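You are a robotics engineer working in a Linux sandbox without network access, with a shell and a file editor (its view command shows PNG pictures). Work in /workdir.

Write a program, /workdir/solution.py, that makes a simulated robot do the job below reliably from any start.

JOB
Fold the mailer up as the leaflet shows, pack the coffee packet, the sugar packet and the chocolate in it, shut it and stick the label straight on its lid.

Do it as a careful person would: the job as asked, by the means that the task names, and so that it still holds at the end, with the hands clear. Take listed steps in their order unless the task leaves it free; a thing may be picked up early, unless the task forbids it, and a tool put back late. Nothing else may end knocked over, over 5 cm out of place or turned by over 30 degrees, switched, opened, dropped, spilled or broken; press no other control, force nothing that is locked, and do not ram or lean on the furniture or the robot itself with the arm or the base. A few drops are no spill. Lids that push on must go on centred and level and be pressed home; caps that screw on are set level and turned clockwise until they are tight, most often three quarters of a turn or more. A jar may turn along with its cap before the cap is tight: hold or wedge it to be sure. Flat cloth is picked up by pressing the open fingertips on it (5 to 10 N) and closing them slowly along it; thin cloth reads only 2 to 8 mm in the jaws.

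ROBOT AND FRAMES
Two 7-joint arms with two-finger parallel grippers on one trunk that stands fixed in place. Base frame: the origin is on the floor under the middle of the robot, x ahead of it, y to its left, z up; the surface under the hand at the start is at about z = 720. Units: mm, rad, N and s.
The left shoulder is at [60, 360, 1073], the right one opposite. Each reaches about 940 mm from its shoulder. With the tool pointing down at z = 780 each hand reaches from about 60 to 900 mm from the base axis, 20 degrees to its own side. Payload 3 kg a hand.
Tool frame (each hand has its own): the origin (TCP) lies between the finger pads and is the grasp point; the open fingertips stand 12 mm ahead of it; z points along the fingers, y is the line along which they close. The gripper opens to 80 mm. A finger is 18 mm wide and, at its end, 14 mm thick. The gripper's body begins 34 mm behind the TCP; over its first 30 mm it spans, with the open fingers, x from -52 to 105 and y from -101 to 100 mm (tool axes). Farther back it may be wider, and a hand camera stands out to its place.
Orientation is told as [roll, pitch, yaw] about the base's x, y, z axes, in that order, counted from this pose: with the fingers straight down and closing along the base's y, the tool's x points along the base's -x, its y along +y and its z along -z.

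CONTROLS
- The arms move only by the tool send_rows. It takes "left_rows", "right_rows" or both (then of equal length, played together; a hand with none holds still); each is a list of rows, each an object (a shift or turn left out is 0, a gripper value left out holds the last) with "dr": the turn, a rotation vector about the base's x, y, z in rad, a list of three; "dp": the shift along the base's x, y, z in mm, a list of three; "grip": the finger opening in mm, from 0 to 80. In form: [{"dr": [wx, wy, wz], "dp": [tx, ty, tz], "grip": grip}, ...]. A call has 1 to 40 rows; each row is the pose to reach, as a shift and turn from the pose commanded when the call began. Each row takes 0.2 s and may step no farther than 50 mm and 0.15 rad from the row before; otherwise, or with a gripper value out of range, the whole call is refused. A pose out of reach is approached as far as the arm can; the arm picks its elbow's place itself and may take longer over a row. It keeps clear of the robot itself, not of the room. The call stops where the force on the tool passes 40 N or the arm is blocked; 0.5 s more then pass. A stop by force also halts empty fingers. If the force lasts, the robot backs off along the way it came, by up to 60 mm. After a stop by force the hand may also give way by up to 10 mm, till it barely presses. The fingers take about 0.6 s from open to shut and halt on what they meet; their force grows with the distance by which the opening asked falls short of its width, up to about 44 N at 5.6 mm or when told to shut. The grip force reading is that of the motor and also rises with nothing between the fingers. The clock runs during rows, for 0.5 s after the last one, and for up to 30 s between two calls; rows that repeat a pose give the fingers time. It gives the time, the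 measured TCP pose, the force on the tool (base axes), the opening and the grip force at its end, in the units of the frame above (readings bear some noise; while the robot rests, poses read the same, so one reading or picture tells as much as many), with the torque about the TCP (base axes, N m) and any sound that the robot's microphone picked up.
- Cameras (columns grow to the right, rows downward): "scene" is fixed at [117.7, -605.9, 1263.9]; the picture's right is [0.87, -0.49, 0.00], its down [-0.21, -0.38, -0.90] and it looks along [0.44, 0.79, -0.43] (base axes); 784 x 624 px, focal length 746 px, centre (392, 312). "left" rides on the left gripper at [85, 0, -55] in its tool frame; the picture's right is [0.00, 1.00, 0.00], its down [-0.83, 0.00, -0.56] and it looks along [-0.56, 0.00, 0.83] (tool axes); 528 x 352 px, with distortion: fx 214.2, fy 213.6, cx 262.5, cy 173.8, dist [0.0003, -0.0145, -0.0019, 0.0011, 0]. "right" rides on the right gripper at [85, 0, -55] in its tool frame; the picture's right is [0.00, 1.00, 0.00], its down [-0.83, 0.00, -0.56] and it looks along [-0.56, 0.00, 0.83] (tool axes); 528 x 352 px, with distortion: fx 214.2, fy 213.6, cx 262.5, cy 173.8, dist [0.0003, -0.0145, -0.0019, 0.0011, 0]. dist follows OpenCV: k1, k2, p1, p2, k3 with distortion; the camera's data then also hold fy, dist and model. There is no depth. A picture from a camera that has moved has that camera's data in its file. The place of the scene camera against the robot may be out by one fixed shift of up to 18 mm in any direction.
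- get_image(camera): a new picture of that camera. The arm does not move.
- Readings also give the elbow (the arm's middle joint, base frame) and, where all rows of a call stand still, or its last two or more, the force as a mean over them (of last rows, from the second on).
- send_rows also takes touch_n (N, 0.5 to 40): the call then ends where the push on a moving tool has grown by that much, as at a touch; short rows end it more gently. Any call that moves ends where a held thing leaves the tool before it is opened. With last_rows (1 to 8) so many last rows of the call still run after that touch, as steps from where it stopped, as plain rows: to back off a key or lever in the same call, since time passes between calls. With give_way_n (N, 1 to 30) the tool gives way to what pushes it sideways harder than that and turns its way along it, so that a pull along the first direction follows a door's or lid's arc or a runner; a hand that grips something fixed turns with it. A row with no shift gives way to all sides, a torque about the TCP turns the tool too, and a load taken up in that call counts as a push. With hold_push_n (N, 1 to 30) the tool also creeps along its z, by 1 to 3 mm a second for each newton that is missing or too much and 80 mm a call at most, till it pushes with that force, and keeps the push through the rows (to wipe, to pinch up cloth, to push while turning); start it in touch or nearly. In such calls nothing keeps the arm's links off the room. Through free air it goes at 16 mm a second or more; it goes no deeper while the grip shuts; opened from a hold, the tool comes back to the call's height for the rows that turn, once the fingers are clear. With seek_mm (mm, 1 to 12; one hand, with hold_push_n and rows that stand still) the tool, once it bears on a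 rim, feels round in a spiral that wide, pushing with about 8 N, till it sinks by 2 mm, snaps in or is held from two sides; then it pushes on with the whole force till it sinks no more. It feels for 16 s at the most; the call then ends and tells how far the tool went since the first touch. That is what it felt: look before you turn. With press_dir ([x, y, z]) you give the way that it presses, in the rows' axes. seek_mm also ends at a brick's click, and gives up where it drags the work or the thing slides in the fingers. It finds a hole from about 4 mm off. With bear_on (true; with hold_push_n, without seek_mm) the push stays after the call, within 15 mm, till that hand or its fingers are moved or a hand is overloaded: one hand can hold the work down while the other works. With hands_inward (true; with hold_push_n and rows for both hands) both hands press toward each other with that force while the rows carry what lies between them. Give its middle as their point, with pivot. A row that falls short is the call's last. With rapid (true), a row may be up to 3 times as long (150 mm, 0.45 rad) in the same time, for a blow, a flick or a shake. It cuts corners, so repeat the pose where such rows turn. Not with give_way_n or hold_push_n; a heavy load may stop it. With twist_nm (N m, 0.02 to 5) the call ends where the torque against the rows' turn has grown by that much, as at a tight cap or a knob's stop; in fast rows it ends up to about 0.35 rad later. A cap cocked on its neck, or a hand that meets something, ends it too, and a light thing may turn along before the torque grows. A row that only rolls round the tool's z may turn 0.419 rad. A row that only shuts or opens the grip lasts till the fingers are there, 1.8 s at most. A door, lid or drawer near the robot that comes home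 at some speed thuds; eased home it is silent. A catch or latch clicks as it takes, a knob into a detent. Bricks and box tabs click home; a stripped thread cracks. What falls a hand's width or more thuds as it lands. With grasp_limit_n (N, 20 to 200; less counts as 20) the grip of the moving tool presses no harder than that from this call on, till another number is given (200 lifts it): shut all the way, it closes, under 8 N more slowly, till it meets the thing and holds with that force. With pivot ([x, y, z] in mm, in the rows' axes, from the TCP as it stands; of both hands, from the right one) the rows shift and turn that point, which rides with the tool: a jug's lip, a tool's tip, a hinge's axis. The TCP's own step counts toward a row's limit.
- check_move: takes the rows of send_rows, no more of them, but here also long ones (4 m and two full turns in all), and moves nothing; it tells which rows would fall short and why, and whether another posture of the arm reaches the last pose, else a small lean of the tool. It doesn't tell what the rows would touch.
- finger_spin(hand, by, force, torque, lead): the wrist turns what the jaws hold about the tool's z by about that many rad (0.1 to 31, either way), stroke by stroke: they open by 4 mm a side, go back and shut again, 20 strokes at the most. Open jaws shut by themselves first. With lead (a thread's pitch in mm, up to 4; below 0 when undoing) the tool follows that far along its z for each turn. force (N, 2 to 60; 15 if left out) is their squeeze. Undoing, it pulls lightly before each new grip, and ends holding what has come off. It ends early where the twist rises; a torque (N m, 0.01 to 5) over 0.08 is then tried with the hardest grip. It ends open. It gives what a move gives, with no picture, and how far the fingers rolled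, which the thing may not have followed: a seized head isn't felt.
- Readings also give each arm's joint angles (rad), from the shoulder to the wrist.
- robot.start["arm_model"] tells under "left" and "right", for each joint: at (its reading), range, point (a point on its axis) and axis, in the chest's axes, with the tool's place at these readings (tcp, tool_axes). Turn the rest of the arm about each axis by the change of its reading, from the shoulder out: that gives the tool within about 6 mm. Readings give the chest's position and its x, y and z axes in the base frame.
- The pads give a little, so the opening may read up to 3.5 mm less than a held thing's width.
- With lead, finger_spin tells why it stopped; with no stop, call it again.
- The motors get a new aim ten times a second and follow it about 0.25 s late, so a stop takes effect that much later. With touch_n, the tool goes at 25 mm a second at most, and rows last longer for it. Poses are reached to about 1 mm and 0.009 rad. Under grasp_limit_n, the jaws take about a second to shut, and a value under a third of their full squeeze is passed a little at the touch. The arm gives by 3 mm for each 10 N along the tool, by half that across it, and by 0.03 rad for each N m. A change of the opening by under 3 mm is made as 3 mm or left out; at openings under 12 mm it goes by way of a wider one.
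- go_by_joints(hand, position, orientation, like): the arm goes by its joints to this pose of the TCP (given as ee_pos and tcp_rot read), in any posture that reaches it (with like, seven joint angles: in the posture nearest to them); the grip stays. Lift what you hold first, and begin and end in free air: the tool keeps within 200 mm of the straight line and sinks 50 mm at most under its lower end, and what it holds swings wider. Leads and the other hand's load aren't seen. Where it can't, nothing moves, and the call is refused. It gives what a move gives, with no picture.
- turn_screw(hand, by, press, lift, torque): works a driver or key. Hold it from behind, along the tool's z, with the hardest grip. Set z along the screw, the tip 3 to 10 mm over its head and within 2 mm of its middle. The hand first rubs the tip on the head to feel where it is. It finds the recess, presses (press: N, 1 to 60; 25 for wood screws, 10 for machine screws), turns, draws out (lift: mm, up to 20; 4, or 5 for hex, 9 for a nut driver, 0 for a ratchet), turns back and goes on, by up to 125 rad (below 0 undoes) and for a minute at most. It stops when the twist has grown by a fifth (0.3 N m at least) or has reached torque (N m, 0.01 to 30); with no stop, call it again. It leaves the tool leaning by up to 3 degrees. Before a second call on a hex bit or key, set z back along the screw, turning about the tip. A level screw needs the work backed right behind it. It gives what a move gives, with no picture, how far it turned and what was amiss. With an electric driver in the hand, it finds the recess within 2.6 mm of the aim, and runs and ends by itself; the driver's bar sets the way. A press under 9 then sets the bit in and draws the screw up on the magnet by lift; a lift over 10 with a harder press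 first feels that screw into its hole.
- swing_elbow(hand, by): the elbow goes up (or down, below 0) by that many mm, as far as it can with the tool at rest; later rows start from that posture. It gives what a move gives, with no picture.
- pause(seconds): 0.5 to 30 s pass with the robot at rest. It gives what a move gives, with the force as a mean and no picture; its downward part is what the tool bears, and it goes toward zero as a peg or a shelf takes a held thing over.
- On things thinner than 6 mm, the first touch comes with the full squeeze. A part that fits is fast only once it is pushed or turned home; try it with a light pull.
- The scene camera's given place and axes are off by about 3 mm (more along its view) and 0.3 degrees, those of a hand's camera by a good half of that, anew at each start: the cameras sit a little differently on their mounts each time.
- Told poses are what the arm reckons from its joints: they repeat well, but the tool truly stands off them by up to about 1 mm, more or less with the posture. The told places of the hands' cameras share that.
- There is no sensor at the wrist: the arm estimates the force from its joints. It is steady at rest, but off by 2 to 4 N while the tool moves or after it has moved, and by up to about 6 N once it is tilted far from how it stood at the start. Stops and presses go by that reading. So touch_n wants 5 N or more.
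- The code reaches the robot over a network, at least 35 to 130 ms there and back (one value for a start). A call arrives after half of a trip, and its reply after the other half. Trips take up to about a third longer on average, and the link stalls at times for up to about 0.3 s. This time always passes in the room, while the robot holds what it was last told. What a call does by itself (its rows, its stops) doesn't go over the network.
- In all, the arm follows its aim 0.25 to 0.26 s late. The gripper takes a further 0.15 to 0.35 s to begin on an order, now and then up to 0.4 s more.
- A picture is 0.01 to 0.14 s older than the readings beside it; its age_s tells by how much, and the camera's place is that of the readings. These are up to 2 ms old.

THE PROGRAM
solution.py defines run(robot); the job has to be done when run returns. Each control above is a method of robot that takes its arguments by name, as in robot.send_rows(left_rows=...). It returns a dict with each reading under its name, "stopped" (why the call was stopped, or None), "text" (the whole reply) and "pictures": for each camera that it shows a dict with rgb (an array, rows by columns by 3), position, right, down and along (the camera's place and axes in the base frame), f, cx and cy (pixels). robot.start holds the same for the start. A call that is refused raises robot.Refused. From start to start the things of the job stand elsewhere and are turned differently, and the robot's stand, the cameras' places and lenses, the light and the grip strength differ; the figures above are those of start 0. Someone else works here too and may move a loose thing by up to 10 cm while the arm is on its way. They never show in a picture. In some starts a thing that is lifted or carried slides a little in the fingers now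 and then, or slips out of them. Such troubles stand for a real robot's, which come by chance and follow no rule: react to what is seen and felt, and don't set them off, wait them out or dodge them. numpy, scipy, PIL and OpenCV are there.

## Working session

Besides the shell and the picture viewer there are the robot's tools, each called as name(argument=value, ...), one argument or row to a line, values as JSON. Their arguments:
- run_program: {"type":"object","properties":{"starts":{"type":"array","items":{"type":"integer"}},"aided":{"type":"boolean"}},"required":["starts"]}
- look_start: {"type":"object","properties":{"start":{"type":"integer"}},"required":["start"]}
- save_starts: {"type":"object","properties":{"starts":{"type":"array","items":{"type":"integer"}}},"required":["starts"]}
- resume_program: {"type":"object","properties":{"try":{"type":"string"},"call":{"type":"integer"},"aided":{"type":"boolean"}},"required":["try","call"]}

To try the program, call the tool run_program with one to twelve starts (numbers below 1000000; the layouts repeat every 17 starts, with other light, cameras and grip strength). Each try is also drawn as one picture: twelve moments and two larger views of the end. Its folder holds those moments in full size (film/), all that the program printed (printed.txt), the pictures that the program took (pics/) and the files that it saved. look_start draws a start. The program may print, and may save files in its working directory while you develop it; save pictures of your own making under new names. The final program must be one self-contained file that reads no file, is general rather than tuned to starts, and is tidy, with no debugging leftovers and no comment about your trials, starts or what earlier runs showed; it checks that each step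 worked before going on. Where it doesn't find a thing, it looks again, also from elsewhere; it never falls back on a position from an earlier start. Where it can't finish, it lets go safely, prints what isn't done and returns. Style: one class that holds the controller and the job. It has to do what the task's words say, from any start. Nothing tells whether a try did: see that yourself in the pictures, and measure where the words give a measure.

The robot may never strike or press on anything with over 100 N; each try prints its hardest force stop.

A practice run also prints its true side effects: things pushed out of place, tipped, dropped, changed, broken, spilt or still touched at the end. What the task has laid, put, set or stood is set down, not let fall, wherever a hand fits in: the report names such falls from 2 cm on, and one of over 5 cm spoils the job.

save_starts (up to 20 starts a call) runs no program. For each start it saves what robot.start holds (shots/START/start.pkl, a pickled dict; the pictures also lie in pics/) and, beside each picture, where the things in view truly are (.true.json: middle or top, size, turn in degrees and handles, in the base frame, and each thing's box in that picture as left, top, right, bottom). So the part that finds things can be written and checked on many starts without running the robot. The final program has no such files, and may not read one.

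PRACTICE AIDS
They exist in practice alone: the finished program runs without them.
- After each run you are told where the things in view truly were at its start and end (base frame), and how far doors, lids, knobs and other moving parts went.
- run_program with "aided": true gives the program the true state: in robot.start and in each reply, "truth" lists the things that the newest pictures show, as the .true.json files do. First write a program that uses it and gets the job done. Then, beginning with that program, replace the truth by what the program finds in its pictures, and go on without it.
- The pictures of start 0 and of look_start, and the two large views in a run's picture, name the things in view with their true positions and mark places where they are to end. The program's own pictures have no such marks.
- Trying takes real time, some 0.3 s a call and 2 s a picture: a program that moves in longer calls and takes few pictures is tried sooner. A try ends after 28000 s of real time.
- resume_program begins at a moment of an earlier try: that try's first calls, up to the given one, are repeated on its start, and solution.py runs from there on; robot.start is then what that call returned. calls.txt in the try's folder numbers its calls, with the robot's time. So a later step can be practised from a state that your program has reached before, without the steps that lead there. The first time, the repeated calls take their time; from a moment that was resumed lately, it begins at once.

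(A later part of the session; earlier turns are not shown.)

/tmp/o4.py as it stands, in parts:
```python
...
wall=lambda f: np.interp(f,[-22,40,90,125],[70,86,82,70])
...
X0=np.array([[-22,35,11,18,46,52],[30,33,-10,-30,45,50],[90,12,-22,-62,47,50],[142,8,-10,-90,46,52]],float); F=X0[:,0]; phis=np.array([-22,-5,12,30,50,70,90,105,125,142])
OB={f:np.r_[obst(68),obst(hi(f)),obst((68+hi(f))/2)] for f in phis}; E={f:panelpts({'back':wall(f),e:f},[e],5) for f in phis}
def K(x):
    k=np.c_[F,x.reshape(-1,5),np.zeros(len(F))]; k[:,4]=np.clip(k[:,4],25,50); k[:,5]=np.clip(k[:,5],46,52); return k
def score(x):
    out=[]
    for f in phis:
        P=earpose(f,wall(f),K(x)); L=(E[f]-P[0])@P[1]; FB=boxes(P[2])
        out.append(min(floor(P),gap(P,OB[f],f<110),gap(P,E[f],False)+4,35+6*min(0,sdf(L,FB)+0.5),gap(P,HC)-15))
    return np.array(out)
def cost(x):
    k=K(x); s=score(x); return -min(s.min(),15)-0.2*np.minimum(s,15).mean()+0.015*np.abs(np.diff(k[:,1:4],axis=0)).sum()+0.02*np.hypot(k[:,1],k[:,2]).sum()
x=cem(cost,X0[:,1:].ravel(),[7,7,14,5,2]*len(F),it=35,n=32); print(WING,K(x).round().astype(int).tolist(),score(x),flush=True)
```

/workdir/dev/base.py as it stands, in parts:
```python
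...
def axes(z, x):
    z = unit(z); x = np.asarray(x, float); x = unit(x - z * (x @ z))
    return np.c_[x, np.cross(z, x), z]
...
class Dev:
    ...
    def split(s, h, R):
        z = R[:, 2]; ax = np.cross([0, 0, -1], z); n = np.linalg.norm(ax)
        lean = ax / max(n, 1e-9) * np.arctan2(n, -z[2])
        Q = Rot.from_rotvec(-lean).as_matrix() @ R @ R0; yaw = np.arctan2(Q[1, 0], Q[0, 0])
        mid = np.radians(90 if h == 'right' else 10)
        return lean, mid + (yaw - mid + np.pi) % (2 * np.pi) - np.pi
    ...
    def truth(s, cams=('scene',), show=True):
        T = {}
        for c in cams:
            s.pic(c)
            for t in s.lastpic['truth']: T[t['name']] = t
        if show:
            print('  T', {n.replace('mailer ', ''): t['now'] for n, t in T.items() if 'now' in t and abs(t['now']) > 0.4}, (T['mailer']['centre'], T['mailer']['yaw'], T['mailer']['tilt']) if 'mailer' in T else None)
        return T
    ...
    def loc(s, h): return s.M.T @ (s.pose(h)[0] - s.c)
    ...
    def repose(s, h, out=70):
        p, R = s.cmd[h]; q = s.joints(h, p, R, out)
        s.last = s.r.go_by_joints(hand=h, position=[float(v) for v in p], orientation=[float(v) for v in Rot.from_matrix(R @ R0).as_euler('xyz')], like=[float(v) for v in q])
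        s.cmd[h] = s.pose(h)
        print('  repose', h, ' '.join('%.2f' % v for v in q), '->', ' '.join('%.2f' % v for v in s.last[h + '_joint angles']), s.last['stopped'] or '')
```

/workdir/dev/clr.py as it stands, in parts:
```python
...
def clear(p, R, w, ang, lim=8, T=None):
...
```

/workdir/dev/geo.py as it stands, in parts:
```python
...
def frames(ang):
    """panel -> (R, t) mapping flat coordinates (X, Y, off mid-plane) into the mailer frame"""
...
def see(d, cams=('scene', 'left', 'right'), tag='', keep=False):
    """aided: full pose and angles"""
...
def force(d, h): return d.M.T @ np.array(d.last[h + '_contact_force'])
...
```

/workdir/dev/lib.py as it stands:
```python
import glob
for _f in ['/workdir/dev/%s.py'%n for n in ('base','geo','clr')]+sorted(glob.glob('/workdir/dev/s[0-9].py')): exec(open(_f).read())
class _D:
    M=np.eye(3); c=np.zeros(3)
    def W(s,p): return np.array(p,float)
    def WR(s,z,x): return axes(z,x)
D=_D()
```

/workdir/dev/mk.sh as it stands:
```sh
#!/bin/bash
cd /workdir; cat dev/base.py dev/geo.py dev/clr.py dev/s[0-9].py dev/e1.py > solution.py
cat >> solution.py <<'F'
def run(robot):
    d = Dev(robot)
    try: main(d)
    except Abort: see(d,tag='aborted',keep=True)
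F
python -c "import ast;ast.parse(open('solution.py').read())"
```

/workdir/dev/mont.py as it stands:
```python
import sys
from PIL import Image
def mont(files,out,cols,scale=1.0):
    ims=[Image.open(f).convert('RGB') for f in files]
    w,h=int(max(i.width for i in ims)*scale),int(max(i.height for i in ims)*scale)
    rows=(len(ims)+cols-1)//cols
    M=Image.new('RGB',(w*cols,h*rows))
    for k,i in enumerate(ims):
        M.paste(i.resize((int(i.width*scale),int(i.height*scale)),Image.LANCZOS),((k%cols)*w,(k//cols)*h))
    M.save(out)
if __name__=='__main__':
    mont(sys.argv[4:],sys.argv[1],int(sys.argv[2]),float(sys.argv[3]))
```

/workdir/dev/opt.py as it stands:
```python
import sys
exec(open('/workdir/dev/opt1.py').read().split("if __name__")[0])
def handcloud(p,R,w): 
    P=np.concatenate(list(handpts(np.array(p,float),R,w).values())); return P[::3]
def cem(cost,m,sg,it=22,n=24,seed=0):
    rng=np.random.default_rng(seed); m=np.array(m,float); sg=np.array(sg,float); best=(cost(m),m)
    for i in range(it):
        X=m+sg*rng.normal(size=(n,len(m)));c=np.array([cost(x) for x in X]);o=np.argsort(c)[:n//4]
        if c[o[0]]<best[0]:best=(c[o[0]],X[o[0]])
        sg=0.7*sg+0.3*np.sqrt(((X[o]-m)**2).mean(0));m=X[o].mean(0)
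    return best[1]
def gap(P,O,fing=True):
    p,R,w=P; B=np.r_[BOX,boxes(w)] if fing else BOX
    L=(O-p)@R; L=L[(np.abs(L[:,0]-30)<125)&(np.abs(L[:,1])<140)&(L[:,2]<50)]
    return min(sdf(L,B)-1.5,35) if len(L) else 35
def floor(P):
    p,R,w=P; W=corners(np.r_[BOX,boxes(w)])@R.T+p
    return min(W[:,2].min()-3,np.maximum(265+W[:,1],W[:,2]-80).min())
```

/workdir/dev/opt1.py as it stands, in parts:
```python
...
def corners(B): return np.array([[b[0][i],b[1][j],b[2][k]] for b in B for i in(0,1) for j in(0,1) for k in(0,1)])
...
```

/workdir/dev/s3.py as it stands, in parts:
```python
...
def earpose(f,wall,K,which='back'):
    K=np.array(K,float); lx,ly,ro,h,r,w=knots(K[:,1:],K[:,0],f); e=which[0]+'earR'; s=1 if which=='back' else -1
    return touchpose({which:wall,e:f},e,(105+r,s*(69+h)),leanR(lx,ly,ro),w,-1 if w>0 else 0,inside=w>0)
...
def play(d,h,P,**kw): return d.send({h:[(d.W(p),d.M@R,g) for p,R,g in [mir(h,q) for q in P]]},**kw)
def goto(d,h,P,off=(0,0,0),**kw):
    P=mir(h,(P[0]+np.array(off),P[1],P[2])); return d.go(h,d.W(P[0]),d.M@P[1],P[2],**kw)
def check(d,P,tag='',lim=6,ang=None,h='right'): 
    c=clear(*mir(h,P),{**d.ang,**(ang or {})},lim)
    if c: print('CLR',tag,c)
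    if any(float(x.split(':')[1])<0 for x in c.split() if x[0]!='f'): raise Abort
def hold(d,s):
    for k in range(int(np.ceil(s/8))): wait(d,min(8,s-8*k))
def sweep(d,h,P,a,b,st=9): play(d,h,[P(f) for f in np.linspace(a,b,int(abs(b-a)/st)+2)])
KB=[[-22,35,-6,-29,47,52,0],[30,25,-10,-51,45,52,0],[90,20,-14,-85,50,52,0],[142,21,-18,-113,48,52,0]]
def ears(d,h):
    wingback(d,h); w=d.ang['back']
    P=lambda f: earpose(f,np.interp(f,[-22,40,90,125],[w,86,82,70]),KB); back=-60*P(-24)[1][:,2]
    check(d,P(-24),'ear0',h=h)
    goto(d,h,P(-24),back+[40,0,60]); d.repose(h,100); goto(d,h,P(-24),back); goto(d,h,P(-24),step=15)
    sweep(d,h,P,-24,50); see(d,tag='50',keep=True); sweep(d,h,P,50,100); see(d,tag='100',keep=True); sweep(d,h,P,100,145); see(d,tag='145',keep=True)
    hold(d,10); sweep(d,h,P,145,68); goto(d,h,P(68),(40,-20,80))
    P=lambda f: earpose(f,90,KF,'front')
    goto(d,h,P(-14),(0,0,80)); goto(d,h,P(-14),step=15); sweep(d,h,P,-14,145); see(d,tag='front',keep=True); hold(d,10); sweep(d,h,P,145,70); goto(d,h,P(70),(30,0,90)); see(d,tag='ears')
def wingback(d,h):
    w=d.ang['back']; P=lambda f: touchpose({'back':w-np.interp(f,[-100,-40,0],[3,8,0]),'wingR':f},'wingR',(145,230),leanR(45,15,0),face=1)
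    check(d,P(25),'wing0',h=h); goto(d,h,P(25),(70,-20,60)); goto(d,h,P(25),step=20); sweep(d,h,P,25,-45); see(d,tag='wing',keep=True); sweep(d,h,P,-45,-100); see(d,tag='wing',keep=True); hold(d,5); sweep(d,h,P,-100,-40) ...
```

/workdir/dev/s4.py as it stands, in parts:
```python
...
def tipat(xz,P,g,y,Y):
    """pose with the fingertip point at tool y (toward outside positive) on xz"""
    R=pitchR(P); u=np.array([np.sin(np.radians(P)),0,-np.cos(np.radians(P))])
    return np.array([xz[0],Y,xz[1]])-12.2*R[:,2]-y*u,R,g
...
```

```bash
cd /workdir; sed -e 's/^wall=.*/wall=lambda f: np.interp(f,[-22,40,90,125],[84,88,82,70])/' -e 's/^hi=.*/hi=lambda f: np.interp(f,[-22,-5,25,100,142],[88,90,95,95,77])/' -e 's/obst(68),obst(hi(f))/obst(np.interp(f,[0,60],[78,68])),obst(hi(f))/' -e 's/return -min(s.min(),15)/return 0.06*low(k)-min(s.min(),15)/' /tmp/o4.py > /tmp/o5.py
python - <<'E'
s=open('/tmp/o5.py').read()
s=s.replace("def cost(x):","""def low(k):
    v=0
    for f in (-22,12,50):
        p,R,w=earpose(f,wall(f),k); W=corners(BOX)@R.T+p; W=W[W[:,0]>225]
        if len(W): v=max(v,85-W[:,2].min())
    return v
def cost(x):""").replace("score(x),flush","score(x),low(K(x)),flush")
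open('/tmp/o5.py','w').write(s)
E
(python /tmp/o5.py -55 &  python /tmp/o5.py -68; wait)
cat > /tmp/c1.py <<'E'
exec(open('/workdir/dev/lib.py').read())
def wingpinch(w,f,g):
    Q,t=frames({'back':w,'wingR':f})['wingR']; a=np.radians(25)
    return Q@[142,232,0]+t,Q@axes([-np.sin(a),-np.cos(a),0],[1,0,0]),g
for f in (0,-30,-60,-90,-110,-125):
    P=wingpinch(85,f,6); print(f,P[0],clear(*P,{'back':85,'wingR':f,'front':90},15))
P=wingpinch(75,0,80); print(clear(*P,{'back':75,'front':90},15))
P=wingpinch(85,-65,40); print(clear(*P,{'back':85,'wingR':-65,'front':90},15))
E
python /tmp/c1.py
```

```text
-68.0 [[-22, 24, -4, -32, 48, 52, 0], [30, 16, -8, -28, 50, 52, 0], [90, 16, -19, -92, 50, 52, 0], [142, 6, -17, -108, 50, 52, 0]] [ 7.8 13.1 14.9 20.  18.9 18.7  8.7  9.1  8.   8.2] 29.447343255807994
-55.0 [[-22, 37, -10, 6, 50, 52, 0], [30, 29, -8, -31, 50, 51, 0], [90, 11, -22, -78, 50, 52, 0], [142, 3, -17, -93, 50, 52, 0]] [12.1 16.8 20.  20.  20.  18.   7.   6.6  9.   6.6] 54.13123102592798
0 [142.   83.2 163.9] body/wingR:12.7 f+/wingR:1.5 f-/wingR:1.5
-30 [135.9 105.8 161.9] body/wingR:12.7 f+/wingR:1.5 f-/wingR:1.5
-60 [119.3 122.3 160.5] body/wingR:12.7 f+/wingR:1.5 f-/wingR:1.5
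-90 [ 96.7 128.3 159.9] body/wingR:12.7 block/tuck:13.4 f+/wingR:1.5 f-/wingR:1.5
-110 [ 81.2 125.6 160.2] body/lid:-1.3 body/tuck:-1.5 body/wingR:12.7 block/tuck:5.7 f+/wingR:1.5 f-/wingR:1.5
-125 [ 70.7 120.2 160.6] body/lid:-1.5 body/tuck:-1.5 body/wingR:12.7 block/tuck:-0.8 f+/wingR:1.5 f-/wingR:1.5
body/wingR:12.7
body/wingR:12.7
```

```bash
cd /workdir; python - <<'E'
s=open('dev/s3.py').read()
i=s.index('def wingback')
s=s[:i]+'''def wingpinch(w,f,g,lid=0):
    Q,t=frames({'back':w,'wingR':f,'lid':lid})['wingR']; a=np.radians(28)
    return Q@[140,230,0]+t,Q@axes([-np.sin(a),-np.cos(a),0],[1,0,0]),g
def wingback(d,h):
    w=d.ang['back']; P=wingpinch(w,0,80)
    check(d,P,'wing0',h=h); goto(d,h,P,-60*P[1][:,2]+[40,0,20]); d.repose(h,100); goto(d,h,P,-60*P[1][:,2]); goto(d,h,P,step=20); goto(d,h,wingpinch(w,0,5))
    play(d,h,[wingpinch(t,0,5) for t in np.linspace(w,86,6)]); see(d,tag='wing',keep=True)
    P=lambda f: wingpinch(86,f,5); sweep(d,h,P,0,-100); see(d,tag='wing',keep=True); print(force(d,h)); hold(d,8); sweep(d,h,P,-100,-56)
    P=wingpinch(86,-56,40); goto(d,h,P); goto(d,h,P,-60*P[1][:,2]); goto(d,h,P,-60*P[1][:,2]+[80,-60,0]); see(d,tag='wing')
'''
s=s.replace("KB=[[-22,35,-6,-29,47,52,0],[30,25,-10,-51,45,52,0]","KB=[[-22,35,-8,-10,49,52,0],[30,27,-9,-40,48,52,0]").replace("[w,86,82,70]","[w,88,82,70]")
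open('dev/s3.py','w').write(s)
E
bash dev/mk.sh
```

```text
(no output)
```

resume_program(
  try="057_start7",
  call=128,
  aided=true,
)

```text
start 7: the program ran to its end; ended at 407 s after 182 calls; force stops 0; side effects: parcel front is still touched; picture: runs/059_start7/film.png
truly, at the start (base frame, mm): mailer middle [485.0, -36.0, 721.0], turned -91.0 degrees; coffee packet middle [521.0, 327.0, 738.0], turned -94.0 degrees; mailer inside top [489.0, -36.0, 723.0], turned -91.0 degrees; sugar packet middle [608.0, 315.0, 737.0], turned -99.0 degrees; chocolate middle [695.0, 304.0, 736.0], turned -95.0 degrees; label middle [667.0, -465.0, 795.0], turned -89.0 degrees; order board middle [615.0, 315.0, 735.0], turned -97.0 degrees; mailer right outer wall middle [482.0, -181.0, 721.0], turned to 0.0 degrees (shut 90.0, open 0.0); mailer left inner wall middle [490.0, 188.0, 721.0], turned to 0.0 degrees (shut 90.0, open 0.0); mailer right wall top middle [481.0, -221.0, 721.0], turned to 0.0 degrees (shut 90.0, open 0.0); mailer right back ear middle [587.0, -175.0, 721.0], turned to 0.0 degrees (shut 90.0, open 0.0); mailer left wall top middle [490.0, 149.0, 721.0], turned to 0.0 degrees (shut 90.0, open 0.0); mailer right inner wall middle [480.0, -260.0, 721.0], turned to 0.0 degrees (shut 90.0, open 0.0); mailer right front ear middle [378.0, -170.0, 721.0], turned to -0.0 degrees (shut 90.0, open 0.0); mailer back wall middle [591.0, -38.0, 721.0], turned to -0.0 degrees (shut 90.0, open 0.0); mailer left outer wall middle [489.0, 109.0, 721.0], turned to 0.0 degrees (shut 90.0, open 0.0)
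truly, at the end (base frame, mm): mailer middle [448.0, -33.0, 722.0], turned -90.0 degrees; label middle [667.0, -465.0, 795.0], turned -89.0 degrees; mailer left front ear middle [409.0, 74.0, 757.0], turned to 84.9 degrees (shut 90.0, open 0.0); mailer front wall middle [379.0, -34.0, 758.0], turned to 89.3 degrees (shut 90.0, open 0.0); mailer right wall top middle [450.0, -187.0, 781.0], turned to 56.3 degrees (shut 90.0, open 0.0); mailer left outer wall middle [447.0, 112.0, 722.0], turned to 0.2 degrees (shut 90.0, open 0.0); mailer right inner wall middle [449.0, -156.0, 805.0], turned to 39.1 degrees (shut 90.0, open 0.0); mailer left back ear middle [485.0, 72.0, 756.0], turned to 90.5 degrees (shut 90.0, open 0.0); mailer right lid wing middle [537.0, -147.0, 863.0], turned to -50.4 degrees (shut 90.0, open 0.0); mailer right outer wall middle [449.0, -165.0, 750.0], turned to 50.7 degrees (shut 90.0, open 0.0); mailer right front ear middle [411.0, -140.0, 757.0], turned to 86.7 degrees (shut 90.0, open 0.0); mailer back wall middle [517.0, -32.0, 758.0], turned to 90.9 degrees (shut 90.0, open 0.0); mailer left inner wall middle [447.0, 191.0, 723.0], turned to 0.0 degrees (shut 90.0, open 0.0); mailer lid middle [515.0, -32.0, 862.0], turned to 0.1 degrees (shut 90.0, open 0.0); order board middle [615.0, 315.0, 735.0], turned -97.0 degrees; label feeder middle [693.0, -465.0, 757.0], turned -89.0 degrees
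truly, parts that move: mailer right outer wall turns from 90 (shut) to 0 (open) degrees: 0 at the start, 0 to 90.3 on the way, 50.7 at the end; mailer left inner wall turns from 90 (shut) to 0 (open) degrees: 0 at the start, 0 to 0 on the way, 0 at the end; mailer right wall top turns from 90 (shut) to 0 (open) degrees: 0 at the start, 0 to 99 on the way, 56.3 at the end; mailer right back ear turns from 90 (shut) to 0 (open) degrees: 0 at the start, -10.3 to 153 on the way, 90 at the end; mailer left wall top turns from 90 (shut) to 0 (open) degrees: 0 at the start, 0 to 1.2 on the way, 1 at the end; mailer right inner wall turns from 90 (shut) to 0 (open) degrees: 0 at the start, 0 to 76.2 on the way, 39.1 at the end; mailer right front ear turns from 90 (shut) to 0 (open) degrees: -0 at the start, -0 to 142.7 on the way, 86.7 at the end; mailer back wall turns from 90 (shut) to 0 (open) degrees: -0 at the start, -0 to 93.8 on the way, 90.9 at the end
rL=91 wingL=-51
[ 4.3  0.8 -2.1]
wing t289 [445.9 -33.4 719.9] [  0.4  -0.2 -90.2] front=89 back=84 bearR=-10 wingR=-50 fearL=85 bearL=91 wingL=-51
CLR ear0 block/wingR:2.8
  repose right -1.14 0.41 1.23 2.50 0.62 0.40 -1.94 -> -1.15 0.42 1.23 2.50 0.60 0.39 -1.93 
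50 t299 [445.8 -33.6 720.5] [  0.    0.  -90.4] front=89 back=92 bearR=46 wingR=-50 fearL=85 bearL=91 wingL~-51
100 t301 [445.8 -33.5 720.3] [ -0.   -0.2 -90.4] front=89 back=88 bearR=102 wingR=-50 fearL=85 bearL=91 wingL~-51
145 t303 [446.  -33.  719.7] [  0.3   0.  -90. ] front=89 back=80 bearR=152 wingR=-50 fearL=85 bearL=91 wingL~-51
front t327 [445.8 -33.  720.1] [  0.3  -0.2 -90.2] front=89 back=75 fearR=142 bearR=90 wingR=-50 fearL=85 bearL=91 wingL~-51
ears t342 [445.8 -33.  719.9] [  0.3  -0.2 -90.2] front=89 back=75 fearR=85 bearR=90 wingR=-50 fearL=85 bearL=91 wingL~-51
tilted t344 [455.3 -32.  754.9] [-29.9   0.  -90. ] front=90 back=73 fearR=84 bearR=90 wingR~-50 fearL=85 bearL=91 wingL~-51
bear left [-1.4 -0.3 17.5] [-75.6 -68.3  54.6] 2
under t352 [449.  -30.6 720.1] [  0.3  -0.2 -88.9] front=89 back=72 fearR=84 bearR=90 wingR=-50 outerR=10 topR=6 innerR=5 fearL=85 bearL=91 wingL~-51
restored t378 [448.8 -30.8 720.1] [  0.3  -0.2 -89.1] front=89 back=91 fearR=86 bearR=90 wingR=-50 outerR=46 topR~6 innerR~5 fearL=85 bearL=91 wingL~-51
  repose right 0.82 -0.44 -1.05 2.76 0.39 0.78 -0.48 -> 0.80 -0.43 -1.02 2.76 0.42 0.78 -0.50 
up t389 [448.8 -31.  720.3] [  0.3   0.  -89.2] front=89 back=91 fearR=89 bearR=90 wingR=-50 outerR=83 topR=8 innerR=4 fearL=85 bearL=91 wingL~-51
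roll t395 [448.2 -31.  719.9] [  0.3  -0.2 -89.2] front=89 back=91 fearR=90 bearR=90 wingR=-50 outerR=90 topR=93 innerR=14 fearL=85 bearL=91 wingL~-51
    [ 0.2 -1.5  0.7] [-4.   1.2 16.9] 54.0
roll t398 [448.2 -31.  719.9] [  0.3  -0.2 -89.2] front=89 back=91 fearR=90 bearR=90 wingR=-50 outerR=90 topR=99 innerR=41 fearL=85 bearL=90 wingL~-51
    [-1.2 -0.8  1.1] [-3.9  0.8 17. ] 41.0
roll t401 [448.  -31.4 720.3] [  0.3   0.  -89.5] front=89 back=91 fearR=90 bearR~90 wingR=-50 outerR=89 topR=95 innerR=68 fearL=85 bearL=90 wingL~-51
    [-2.9 -0.1 -0.4] [-4.1  0.8 17.1] 20.6
shut t403 [448.8 -33.  720.3] [ -0.   -0.2 -89.2] front=89 back=91 fearR=90 bearR~90 wingR=-50 outerR=89 topR=89 innerR=76 fearL=85 bearL=90 wingL~-51
    [-5.9 -1.9  1. ] [ 2.   0.5 15.8] 19.0
open t405 [448.8 -33.  720.1] [  0.3  -0.2 -89.2] front=89 back=91 fearR=90 bearR~90 wingR=-50 outerR=89 topR=88 innerR=67 fearL=85 bearL=90 wingL~-51
```

```bash
cd /workdir; tail -28 runs/059_start7/calls.txt | tr '\n' ';'; python dev/mont.py view/a.png 3 0.7 $(ls runs/059_start7/pics/*.png | tail -6)
```

```text
283 389.1 s send_rows;284 389.2 s get_image;285 389.2 s get_image;286 389.3 s get_image;287 390.0 s send_rows;288 393.2 s send_rows;289 395.4 s send_rows;290 395.4 s get_image;291 395.5 s get_image;292 395.5 s get_image;293 398.2 s send_rows;294 398.3 s get_image;295 398.4 s get_image;296 398.4 s get_image;297 401.4 s send_rows;298 401.4 s get_image;299 401.5 s get_image;300 401.6 s get_image;301 403.1 s send_rows;302 403.2 s get_image;303 403.3 s get_image;304 403.3 s get_image;305 404.7 s send_rows;306 404.7 s get_image;307 404.8 s get_image;308 404.9 s get_image;309 405.8 s send_rows;310 407.0 s send_rows;
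```

View /workdir/view/a.png

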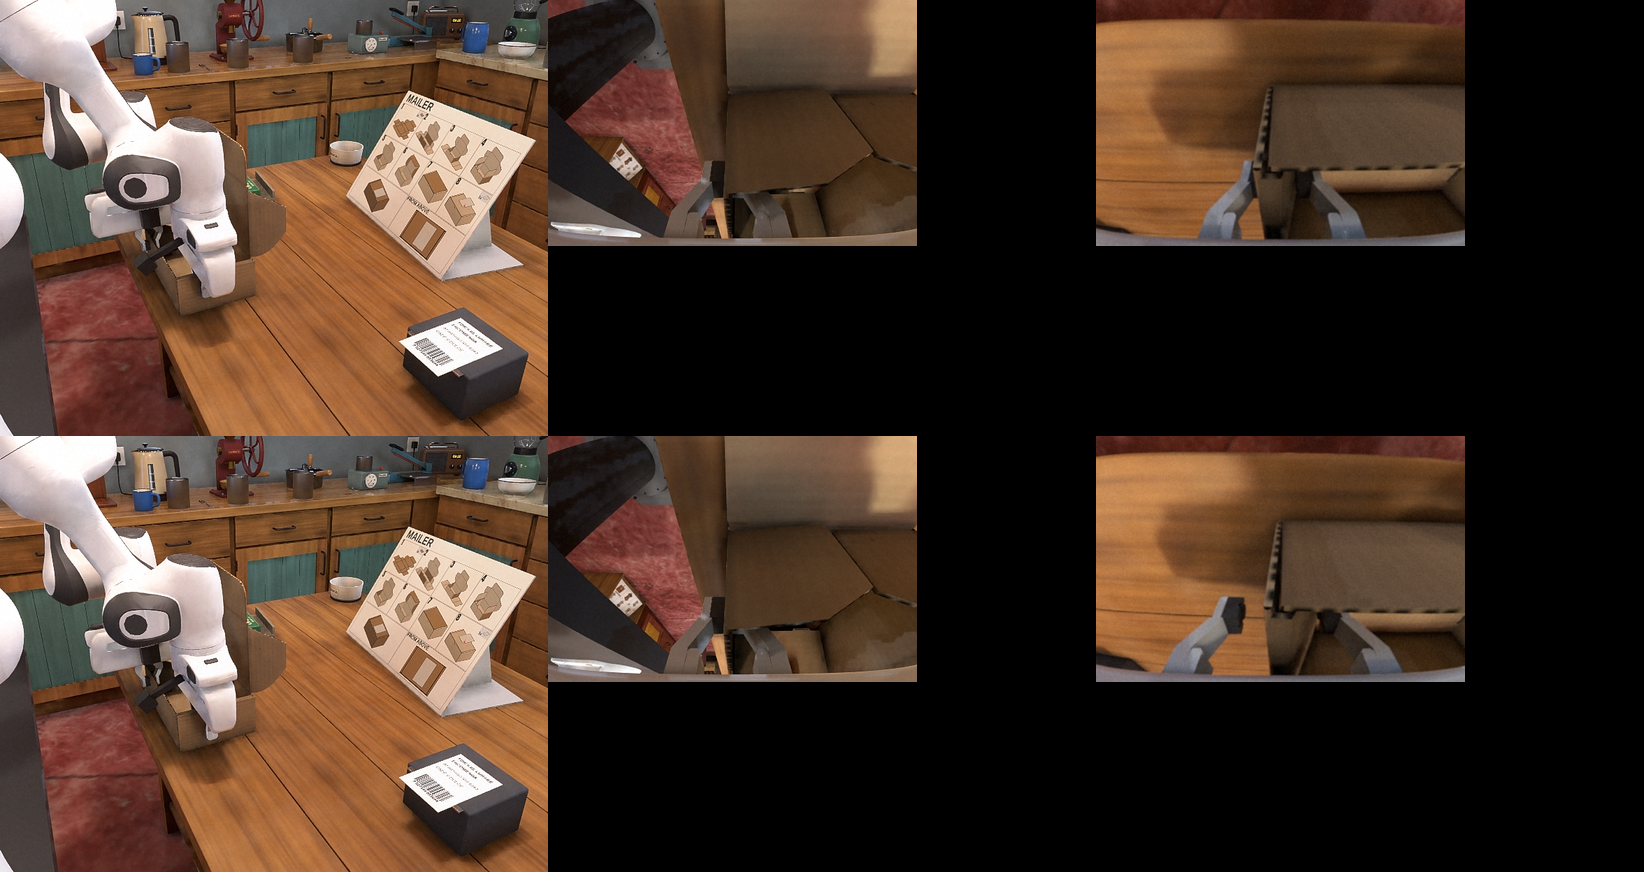

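```bash
cd /workdir; cat > dev/e1.py <<'E'
def st(d,tag,h='right'):
    T=d.truth((h,'scene'),False); n='mailer '+h+' '
    print(tag,'w',d.last[h+'_gripper_width'],[T[n+k]['now'] if n+k in T else None for k in ('outer wall','wall top','inner wall')],force(d,h),force(d,OTHER[h]))
def main(d):
    see(d); d.loaded.add('left'); h='right'; Y=-25
    play(d,h,[tipat((110,36),90,26,13,Y)]*3); st(d,'26')
    play(d,h,[tipat((110,35),P,26,13,Y) for P in (92,94,96)]); st(d,'lean')
    d.loaded.add(h)
    P=tipat((109.8,35),96,18,9,Y); play(d,h,[(*P[:2],0)]*5); st(d,'shut')
    for p,g in ((93,16),(90,14),(87,12),(84,10),(90,10)):
        P=tipat((109.8,35),p,g,g/2,Y); play(d,h,[(*P[:2],0)]*2); st(d,p)
    see(d,keep=True); play(d,h,[(*P[:2],50)]*4); st(d,'open')
E
bash dev/mk.sh
```

```text
(no output)
```

resume_program(
  try="059_start7",
  call=297,
  aided=true,
)

```text
start 7: the program ran to its end; ended at 409 s after 33 calls; force stops 0; side effects: parcel front is still touched; parcel right inner is still touched; picture: runs/060_start7/film.png
truly, at the start (base frame, mm): mailer middle [485.0, -36.0, 721.0], turned -91.0 degrees; coffee packet middle [521.0, 327.0, 738.0], turned -94.0 degrees; mailer inside top [489.0, -36.0, 723.0], turned -91.0 degrees; sugar packet middle [608.0, 315.0, 737.0], turned -99.0 degrees; chocolate middle [695.0, 304.0, 736.0], turned -95.0 degrees; label middle [667.0, -465.0, 795.0], turned -89.0 degrees; order board middle [615.0, 315.0, 735.0], turned -97.0 degrees; mailer right outer wall middle [482.0, -181.0, 721.0], turned to 0.0 degrees (shut 90.0, open 0.0); mailer left inner wall middle [490.0, 188.0, 721.0], turned to 0.0 degrees (shut 90.0, open 0.0); mailer right wall top middle [481.0, -221.0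, 721.0], turned to 0.0 degrees (shut 90.0, open 0.0); mailer right back ear middle [587.0, -175.0, 721.0], turned to 0.0 degrees (shut 90.0, open 0.0); mailer left wall top middle [490.0, 149.0, 721.0], turned to 0.0 degrees (shut 90.0, open 0.0); mailer right inner wall middle [480.0, -260.0, 721.0], turned to 0.0 degrees (shut 90.0, open 0.0); mailer right front ear middle [378.0, -170.0, 721.0], turned to -0.0 degrees (shut 90.0, open 0.0); mailer back wall middle [591.0, -38.0, 721.0], turned to -0.0 degrees (shut 90.0, open 0.0); mailer left outer wall middle [489.0, 109.0, 721.0], turned to 0.0 degrees (shut 90.0, open 0.0)
truly, at the end (base frame, mm): mailer middle [448.0, -32.0, 722.0], turned -90.0 degrees; chocolate middle [695.0, 304.0, 736.0], turned -95.0 degrees; label middle [667.0, -465.0, 795.0], turned -89.0 degrees; mailer right front ear middle [411.0, -137.0, 758.0], turned to 89.5 degrees (shut 90.0, open 0.0); mailer right outer wall middle [449.0, -142.0, 758.0], turned to 88.0 degrees (shut 90.0, open 0.0); mailer right inner wall middle [449.0, -119.0, 768.0], turned to 97.2 degrees (shut 90.0, open 0.0); mailer right wall top middle [449.0, -140.0, 797.0], turned to 54.0 degrees (shut 90.0, open 0.0); mailer left front ear middle [409.0, 75.0, 758.0], turned to 84.9 degrees (shut 90.0, open 0.0); mailer right back ear middle [486.0, -137.0, 756.0], turned to 89.5 degrees (shut 90.0, open 0.0); mailer front wall middle [379.0, -32.0, 758.0], turned to 88.8 degrees (shut 90.0, open 0.0); mailer left outer wall middle [448.0, 113.0, 722.0], turned to 0.1 degrees (shut 90.0, open 0.0); mailer left back ear middle [485.0, 73.0, 756.0], turned to 90.6 degrees (shut 90.0, open 0.0); mailer back wall middle [517.0, -32.0, 758.0], turned to 90.9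 degrees (shut 90.0, open 0.0); mailer right lid wing middle [538.0, -146.0, 863.0], turned to -51.9 degrees (shut 90.0, open 0.0); mailer lid middle [515.0, -32.0, 862.0], turned to 0.0 degrees (shut 90.0, open 0.0); mailer left inner wall middle [447.0, 192.0, 723.0], turned to 0.0 degrees (shut 90.0, open 0.0)
truly, parts that move: mailer right outer wall turns from 90 (shut) to 0 (open) degrees: 0 at the start, 0 to 90.4 on the way, 88 at the end; mailer left inner wall turns from 90 (shut) to 0 (open) degrees: 0 at the start, 0 to 0 on the way, 0 at the end; mailer right wall top turns from 90 (shut) to 0 (open) degrees: 0 at the start, 0 to 72.1 on the way, 54 at the end; mailer right back ear turns from 90 (shut) to 0 (open) degrees: 0 at the start, -10.2 to 152.8 on the way, 89.5 at the end; mailer left wall top turns from 90 (shut) to 0 (open) degrees: 0 at the start, 0 to 1.2 on the way, 1.1 at the end; mailer right inner wall turns from 90 (shut) to 0 (open) degrees: 0 at the start, 0 to 120.1 on the way, 97.2 at the end; mailer right front ear turns from 90 (shut) to 0 (open) degrees: -0 at the start, -0 to 143.2 on the way, 89.5 at the end; mailer back wall turns from 90 (shut) to 0 (open) degrees: -0 at the start, -0 to 91.5 on the way, 90.9 at the end
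 t397 [448.8 -31.2 720.5] [  0.    0.  -89.2] front=89 back=91 fearR=90 bearR=90 wingR=-52 outerR=90 topR=70 innerR=90 fearL=85 bearL=91
26 w 24.5 [89.8, 70.0, 89.8] [ 0.9 -1.1  1.4] [-2.9  2.6 -1. ]
lean w 25.2 [89.9, 69.5, 93.1] [ 4.8 -1.1  2.1] [-5.8  2.   0.1]
shut w 10.1 [90.3, 66.9, 113.0] [12.1  3.4  2.4] [-11.4   0.8   0.9]
93 w 9.4 [90.3, 62.7, 117.1] [10.8  0.2  0.7] [-9.2  1.2  0.3]
90 w 8.9 [90.4, 60.1, 119.6] [ 9.3 -0.   0.1] [-7.5  1.6 -0.3]
87 w 9.1 [90.3, 59.8, 119.8] [ 3.5 -0.1  2.7] [-6.9  0.8  3.6]
84 w 9.6 [90.3, 59.5, 120.1] [ 1.7 -2.2  2. ] [-4.4  1.9  3. ]
90 w 8.9 [90.3, 61.0, 118.7] [4.1 1.3 1.5] [-6.2  2.1 -0.3]
 t407 [448.2 -30.  720.5] [  0.    0.  -89.2] front=89 back=91 fearR=90 bearR=90 wingR=-52 outerR=90 topR=61 innerR=119 fearL=85 bearL=91
open w 50.4 [88.0, 54.0, 97.2] [-1.5  1.4  1. ] [-0.3  2.6 -0.2]
```

```bash
cd /workdir; tail -22 runs/060_start7/calls.txt | tr '\n' ';'; cat > dev/e1.py <<'E'
def st(d,tag,h='right'):
    T=d.truth((h,'scene'),False); n='mailer '+h+' '
    print(tag,'w',d.last[h+'_gripper_width'],[T[n+k]['now'] if n+k in T else None for k in ('outer wall','wall top','inner wall')],force(d,h),force(d,OTHER[h]),d.loc(h))
def main(d):
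    see(d); d.loaded.add('left'); h='right'; Y=-25
    d.loaded.add(h)
    P=tipat((109.8,35),90,10,5,Y); play(d,h,[(*P[:2],13)]*4); st(d,'loose')
    for z in (33,31,29,27,25):
        P=tipat((109.8,z),90,10,5,Y); play(d,h,[(*P[:2],None)]*2); st(d,z)
        if force(d,h)[2]>22: break
    play(d,h,[(*P[:2],0)]*4); st(d,'shut')
    P=tipat((109.8,36),90,10,5,Y); play(d,h,[(*P[:2],50)]*4); st(d,'open')
E
bash dev/mk.sh
```

```text
309 401.2 s get_image;310 402.2 s send_rows;311 402.3 s get_image;312 402.3 s get_image;313 403.3 s send_rows;314 403.4 s get_image;315 403.4 s get_image;316 404.4 s send_rows;317 404.4 s get_image;318 404.5 s get_image;319 405.5 s send_rows;320 405.5 s get_image;321 405.6 s get_image;322 406.6 s send_rows;323 406.6 s get_image;324 406.7 s get_image;325 406.7 s get_image;326 406.8 s get_image;327 406.9 s get_image;328 408.8 s send_rows;329 408.9 s get_image;330 408.9 s get_image;
```

resume_program(
  try="060_start7",
  call=322,
  aided=true,
)

```text
start 7: the program ran to its end; ended at 417 s after 27 calls; force stops 0; side effects: parcel front is still touched; parcel right inner is still touched; picture: runs/061_start7/film.png
truly, at the start (base frame, mm): mailer middle [485.0, -36.0, 721.0], turned -91.0 degrees; coffee packet middle [521.0, 327.0, 738.0], turned -94.0 degrees; mailer inside top [489.0, -36.0, 723.0], turned -91.0 degrees; sugar packet middle [608.0, 315.0, 737.0], turned -99.0 degrees; chocolate middle [695.0, 304.0, 736.0], turned -95.0 degrees; label middle [667.0, -465.0, 795.0], turned -89.0 degrees; order board middle [615.0, 315.0, 735.0], turned -97.0 degrees; mailer right outer wall middle [482.0, -181.0, 721.0], turned to 0.0 degrees (shut 90.0, open 0.0); mailer left inner wall middle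 [490.0, 188.0, 721.0], turned to 0.0 degrees (shut 90.0, open 0.0); mailer right wall top middle [481.0, -221.0, 721.0], turned to 0.0 degrees (shut 90.0, open 0.0); mailer right back ear middle [587.0, -175.0, 721.0], turned to 0.0 degrees (shut 90.0, open 0.0); mailer left wall top middle [490.0, 149.0, 721.0], turned to 0.0 degrees (shut 90.0, open 0.0); mailer right inner wall middle [480.0, -260.0, 721.0], turned to 0.0 degrees (shut 90.0, open 0.0); mailer right front ear middle [378.0, -170.0, 721.0], turned to -0.0 degrees (shut 90.0, open 0.0); mailer back wall middle [591.0, -38.0, 721.0], turned to -0.0 degrees (shut 90.0, open 0.0); mailer left outer wall middle [489.0, 109.0, 721.0], turned to 0.0 degrees (shut 90.0, open 0.0)
truly, at the end (base frame, mm): mailer middle [448.0, -32.0, 722.0], turned -90.0 degrees; chocolate middle [695.0, 304.0, 736.0], turned -95.0 degrees; label middle [667.0, -465.0, 795.0], turned -89.0 degrees; mailer right front ear middle [411.0, -138.0, 758.0], turned to 89.5 degrees (shut 90.0, open 0.0); mailer right outer wall middle [449.0, -142.0, 758.0], turned to 87.9 degrees (shut 90.0, open 0.0); mailer right inner wall middle [449.0, -119.0, 768.0], turned to 95.8 degrees (shut 90.0, open 0.0); mailer right wall top middle [449.0, -140.0, 797.0], turned to 54.5 degrees (shut 90.0, open 0.0); mailer left front ear middle [409.0, 75.0, 758.0], turned to 84.9 degrees (shut 90.0, open 0.0); mailer right back ear middle [486.0, -137.0, 756.0], turned to 89.5 degrees (shut 90.0, open 0.0); mailer front wall middle [379.0, -32.0, 758.0], turned to 88.8 degrees (shut 90.0, open 0.0); mailer left outer wall middle [448.0, 113.0, 722.0], turned to 0.0 degrees (shut 90.0, open 0.0); mailer left back ear middle [485.0, 73.0, 756.0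], turned to 90.6 degrees (shut 90.0, open 0.0); mailer back wall middle [517.0, -32.0, 758.0], turned to 90.8 degrees (shut 90.0, open 0.0); mailer right lid wing middle [538.0, -146.0, 863.0], turned to -51.9 degrees (shut 90.0, open 0.0); mailer lid middle [516.0, -32.0, 862.0], turned to 0.0 degrees (shut 90.0, open 0.0); mailer left inner wall middle [447.0, 192.0, 723.0], turned to 0.0 degrees (shut 90.0, open 0.0)
truly, parts that move: mailer right outer wall turns from 90 (shut) to 0 (open) degrees: 0 at the start, 0 to 90.4 on the way, 87.9 at the end; mailer left inner wall turns from 90 (shut) to 0 (open) degrees: 0 at the start, 0 to 0 on the way, 0 at the end; mailer right wall top turns from 90 (shut) to 0 (open) degrees: 0 at the start, 0 to 71.9 on the way, 54.5 at the end; mailer right back ear turns from 90 (shut) to 0 (open) degrees: 0 at the start, 0 to 90 on the way, 89.5 at the end; mailer left wall top turns from 90 (shut) to 0 (open) degrees: 0 at the start, 0 to 0 on the way, 0 at the end; mailer right inner wall turns from 90 (shut) to 0 (open) degrees: 0 at the start, 0 to 120.1 on the way, 95.8 at the end; mailer right front ear turns from 90 (shut) to 0 (open) degrees: -0 at the start, -0 to 90 on the way, 89.5 at the end; mailer back wall turns from 90 (shut) to 0 (open) degrees: -0 at the start, -0 to 91.1 on the way, 90.8 at the end
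 t407 [448.2 -30.  720.3] [  0.    0.2 -89.2] front=89 back=91 fearR=90 bearR=90 wingR=-52 outerR=90 topR=61 innerR=119 fearL=85 bearL=91
loose w 13.4 [90.3, 59.6, 114.1] [ 0.1  0.9 -0.2] [-3.1  1.3 -0.2] [104.  -25.1  46.9]
33 w 13.4 [90.2, 60.2, 113.9] [-0.1 -0.3  1.8] [-3.1  1.6 -1.8] [104.2 -25.1  45.5]
31 w 13.7 [89.9, 62.1, 112.1] [ 0.5 -0.9  4.1] [-3.   1.8 -1.8] [104.3 -25.2  44.8]
29 w 13.9 [89.8, 65.7, 108.4] [ 2.2 -3.4 11.7] [-3.1  2.  -1.7] [104.2 -25.   44.4]
27 w 14.2 [89.7, 68.5, 105.6] [ 2.4 -1.7 14.2] [-3.   2.2 -1.9] [104.3 -25.   44.2]
25 w 14.4 [89.6, 71.9, 102.1] [ 2.6 -3.2 20.2] [-2.9  2.4 -2.1] [104.3 -24.9  43.8]
shut w 12.7 [89.7, 70.8, 104.3] [ 5.4 -6.5 20. ] [-3.7  2.2 -2.5] [104.8 -24.8  43.9]
open w 49.9 [87.9, 54.5, 95.8] [-0.6 -1.3 -0.7] [-0.6  1.7 -0.3] [103.8 -25.4  47.9]
```

```bash
cd /workdir; cat > dev/e1.py <<'E'
def st(d,tag,h='right'):
    txt=[l for l in d.last['text'].split('\n') if not l.startswith(('left_','right_','time','chest'))]
    T=d.truth((h,'scene'),False); n='mailer '+h+' '
    print(tag,'w',d.last[h+'_gripper_width'],[T[n+k]['now'] if n+k in T else None for k in ('outer wall','wall top','inner wall')],force(d,h),force(d,OTHER[h]),d.loc(h),txt)
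def main(d):
    see(d); d.loaded.add('left'); h='right'; Y=-25
    d.loaded.add(h)
    for p in (94,98,102):
        P=tipat((109.0,34),p,10,5,Y); play(d,h,[(*P[:2],None)]*2); st(d,p)
    for p in (96,90):
        P=tipat((109.0,33),p,10,5,Y); play(d,h,[(*P[:2],None)]*2,grasp_limit_n=20); st(d,p)
    for z in (31,29,27,25,23):
        P=tipat((109.3,z),90,10,5,Y); play(d,h,[(*P[:2],None)]*2); st(d,z)
        if force(d,h)[2]>27: break
    P=tipat((109.8,36),90,10,5,Y); play(d,h,[(*P[:2],50)]*4); st(d,'open')
E
bash dev/mk.sh
```

```text
(no output)
```

resume_program(
  try="060_start7",
  call=322,
  aided=true,
)

```text
start 7: the program ran to its end; ended at 420 s after 36 calls; force stops 0; side effects: parcel front is still touched; parcel right inner is still touched; picture: runs/062_start7/film.png
truly, at the start (base frame, mm): mailer middle [485.0, -36.0, 721.0], turned -91.0 degrees; coffee packet middle [521.0, 327.0, 738.0], turned -94.0 degrees; mailer inside top [489.0, -36.0, 723.0], turned -91.0 degrees; sugar packet middle [608.0, 315.0, 737.0], turned -99.0 degrees; chocolate middle [695.0, 304.0, 736.0], turned -95.0 degrees; label middle [667.0, -465.0, 795.0], turned -89.0 degrees; order board middle [615.0, 315.0, 735.0], turned -97.0 degrees; mailer right outer wall middle [482.0, -181.0, 721.0], turned to 0.0 degrees (shut 90.0, open 0.0); mailer left inner wall middle [490.0, 188.0, 721.0], turned to 0.0 degrees (shut 90.0, open 0.0); mailer right wall top middle [481.0, -221.0, 721.0], turned to 0.0 degrees (shut 90.0, open 0.0); mailer right back ear middle [587.0, -175.0, 721.0], turned to 0.0 degrees (shut 90.0, open 0.0); mailer left wall top middle [490.0, 149.0, 721.0], turned to 0.0 degrees (shut 90.0, open 0.0); mailer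 right inner wall middle [480.0, -260.0, 721.0], turned to 0.0 degrees (shut 90.0, open 0.0); mailer right front ear middle [378.0, -170.0, 721.0], turned to -0.0 degrees (shut 90.0, open 0.0); mailer back wall middle [591.0, -38.0, 721.0], turned to -0.0 degrees (shut 90.0, open 0.0); mailer left outer wall middle [489.0, 109.0, 721.0], turned to 0.0 degrees (shut 90.0, open 0.0)
truly, at the end (base frame, mm): mailer middle [448.0, -33.0, 722.0], turned -90.0 degrees; chocolate middle [695.0, 304.0, 736.0], turned -95.0 degrees; label middle [667.0, -465.0, 795.0], turned -89.0 degrees; mailer right front ear middle [410.0, -138.0, 758.0], turned to 89.5 degrees (shut 90.0, open 0.0); mailer right outer wall middle [448.0, -142.0, 758.0], turned to 87.8 degrees (shut 90.0, open 0.0); mailer right inner wall middle [448.0, -119.0, 769.0], turned to 96.2 degrees (shut 90.0, open 0.0); mailer right wall top middle [448.0, -141.0, 797.0], turned to 53.3 degrees (shut 90.0, open 0.0); mailer left front ear middle [410.0, 75.0, 758.0], turned to 84.9 degrees (shut 90.0, open 0.0); mailer right back ear middle [485.0, -138.0, 756.0], turned to 89.5 degrees (shut 90.0, open 0.0); mailer front wall middle [378.0, -33.0, 758.0], turned to 88.8 degrees (shut 90.0, open 0.0); mailer left outer wall middle [448.0, 112.0, 722.0], turned to 0.3 degrees (shut 90.0, open 0.0); mailer left back ear middle [485.0, 72.0, 756.0], turned to 90.6 degrees (shut 90.0, open 0.0); mailer back wall middle [517.0, -33.0, 758.0], turned to 90.9 degrees (shut 90.0, open 0.0); mailer right lid wing middle [537.0, -147.0, 863.0], turned to -51.9 degrees (shut 90.0, open 0.0); mailer lid middle [515.0, -33.0, 862.0], turned to 0.0 degrees (shut 90.0, open 0.0); mailer left inner wall middle [448.0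, 191.0, 723.0], turned to 0.0 degrees (shut 90.0, open 0.0)
truly, parts that move: mailer right outer wall turns from 90 (shut) to 0 (open) degrees: 0 at the start, 0 to 90.4 on the way, 87.8 at the end; mailer left inner wall turns from 90 (shut) to 0 (open) degrees: 0 at the start, 0 to 0 on the way, 0 at the end; mailer right wall top turns from 90 (shut) to 0 (open) degrees: 0 at the start, 0 to 63.1 on the way, 53.3 at the end; mailer right back ear turns from 90 (shut) to 0 (open) degrees: 0 at the start, 0 to 90 on the way, 89.5 at the end; mailer left wall top turns from 90 (shut) to 0 (open) degrees: 0 at the start, 0 to 0 on the way, 0 at the end; mailer right inner wall turns from 90 (shut) to 0 (open) degrees: 0 at the start, 0 to 119.3 on the way, 96.2 at the end; mailer right front ear turns from 90 (shut) to 0 (open) degrees: -0 at the start, -0 to 90 on the way, 89.5 at the end; mailer back wall turns from 90 (shut) to 0 (open) degrees: -0 at the start, -0 to 91 on the way, 90.9 at the end
] front=89 back=91 fearR=90 bearR=90 wingR=-52 outerR=90 topR=61 innerR=119 fearL=85 bearL=91
94 w 9.4 [90.3, 61.4, 118.3] [8.6 1.  0.5] [-9.1  0.6  1. ] [104.1 -24.4  46.3] ["left joints allow a turn about the tool's z of: [1.047, -1.047]", "right joints allow a turn about the tool's z of: [0.873, -5.061]"]
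98 w 10.3 [90.3, 61.8, 117.9] [9.9 0.1 2. ] [-9.3  0.8 -0.2] [103.7 -25.   45.8] ["left joints allow a turn about the tool's z of: [0.873, -0.698]", "right joints allow a turn about the tool's z of: [0.175, -5.061]"]
102 w 11.8 [90.3, 62.3, 117.5] [ 9.9 -1.   2.7] [-10.9   0.6  -1.1] [103.  -24.7  45.4] ["left joints allow a turn about the tool's z of: [1.047, -0.524]", "right joints allow a turn about the tool's z of: [0.0, -4.887]"]
96 w 10.1 [90.4, 60.3, 119.3] [11.3 -1.2  1.9] [-11.9  -0.8   1. ] [104.  -24.8  45.3] ["left joints allow a turn about the tool's z of: [1.047, -0.873]", "right joints allow a turn about the tool's z of: [1.047, -5.061]"]
90 w 9.1 [90.3, 60.4, 119.2] [8.7 1.3 0. ] [-9.3  0.6 -0.2] [104.7 -25.   45.6] ["left joints allow a turn about the tool's z of: [1.92, -2.793]", "right joints allow a turn about the tool's z of: [2.443, -5.061]"]
31 w 9.1 [90.3, 60.4, 119.2] [6.4 0.6 4.8] [-8.8  0.4  0.1] [104.7 -25.   45.6] ["left joints allow a turn about the tool's z of: [1.222, -2.793]", "right joints allow a turn about the tool's z of: [2.443, -5.061]"]
29 w 9.1 [90.3, 60.5, 119.2] [ 6.9 -0.7 11. ] [-8.6  0.6  0. ] [104.7 -25.   45.6] ["left joints allow a turn about the tool's z of: [1.047, -2.793]", "right joints allow a turn about the tool's z of: [2.443, -5.061]"]
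27 w 9.1 [90.3, 60.6, 119.1] [ 7.5 -2.  17.4] [-8.5  0.9 -0.2] [104.7 -25.   45.5] ["left joints allow a turn about the tool's z of: [1.047, -1.222]", "right joints allow a turn about the tool's z of: [2.443, -5.061]"]
25 w 9.1 [90.3, 60.9, 118.8] [ 8.7 -3.  22.8] [-8.8  0.8  0.1] [104.7 -24.9  45.4] ["left joints allow a turn about the tool's z of: [1.047, -1.047]", "right joints allow a turn about the tool's z of: [2.443, -5.061]"]
23 w 9.1 [90.3, 63.1, 116.6] [ 8.4 -4.4 28.6] [-8.5  1.3 -0.3] [104.6 -24.8  44.6] ["left joints allow a turn about the tool's z of: [1.047, -1.047]", "right joints allow a turn about the tool's z of: [2.443, -5.061]"]
open w 49.9 [87.8, 53.3, 96.2] [-1.8 -0.5  0.4] [-0.9  0.4 -0.5] [103.6 -25.8  48.4] ["left joints allow a turn about the tool's z of: [3.665, -2.793]", "right joints allow a turn about the tool's z of: [2.443, -5.061]"]
```

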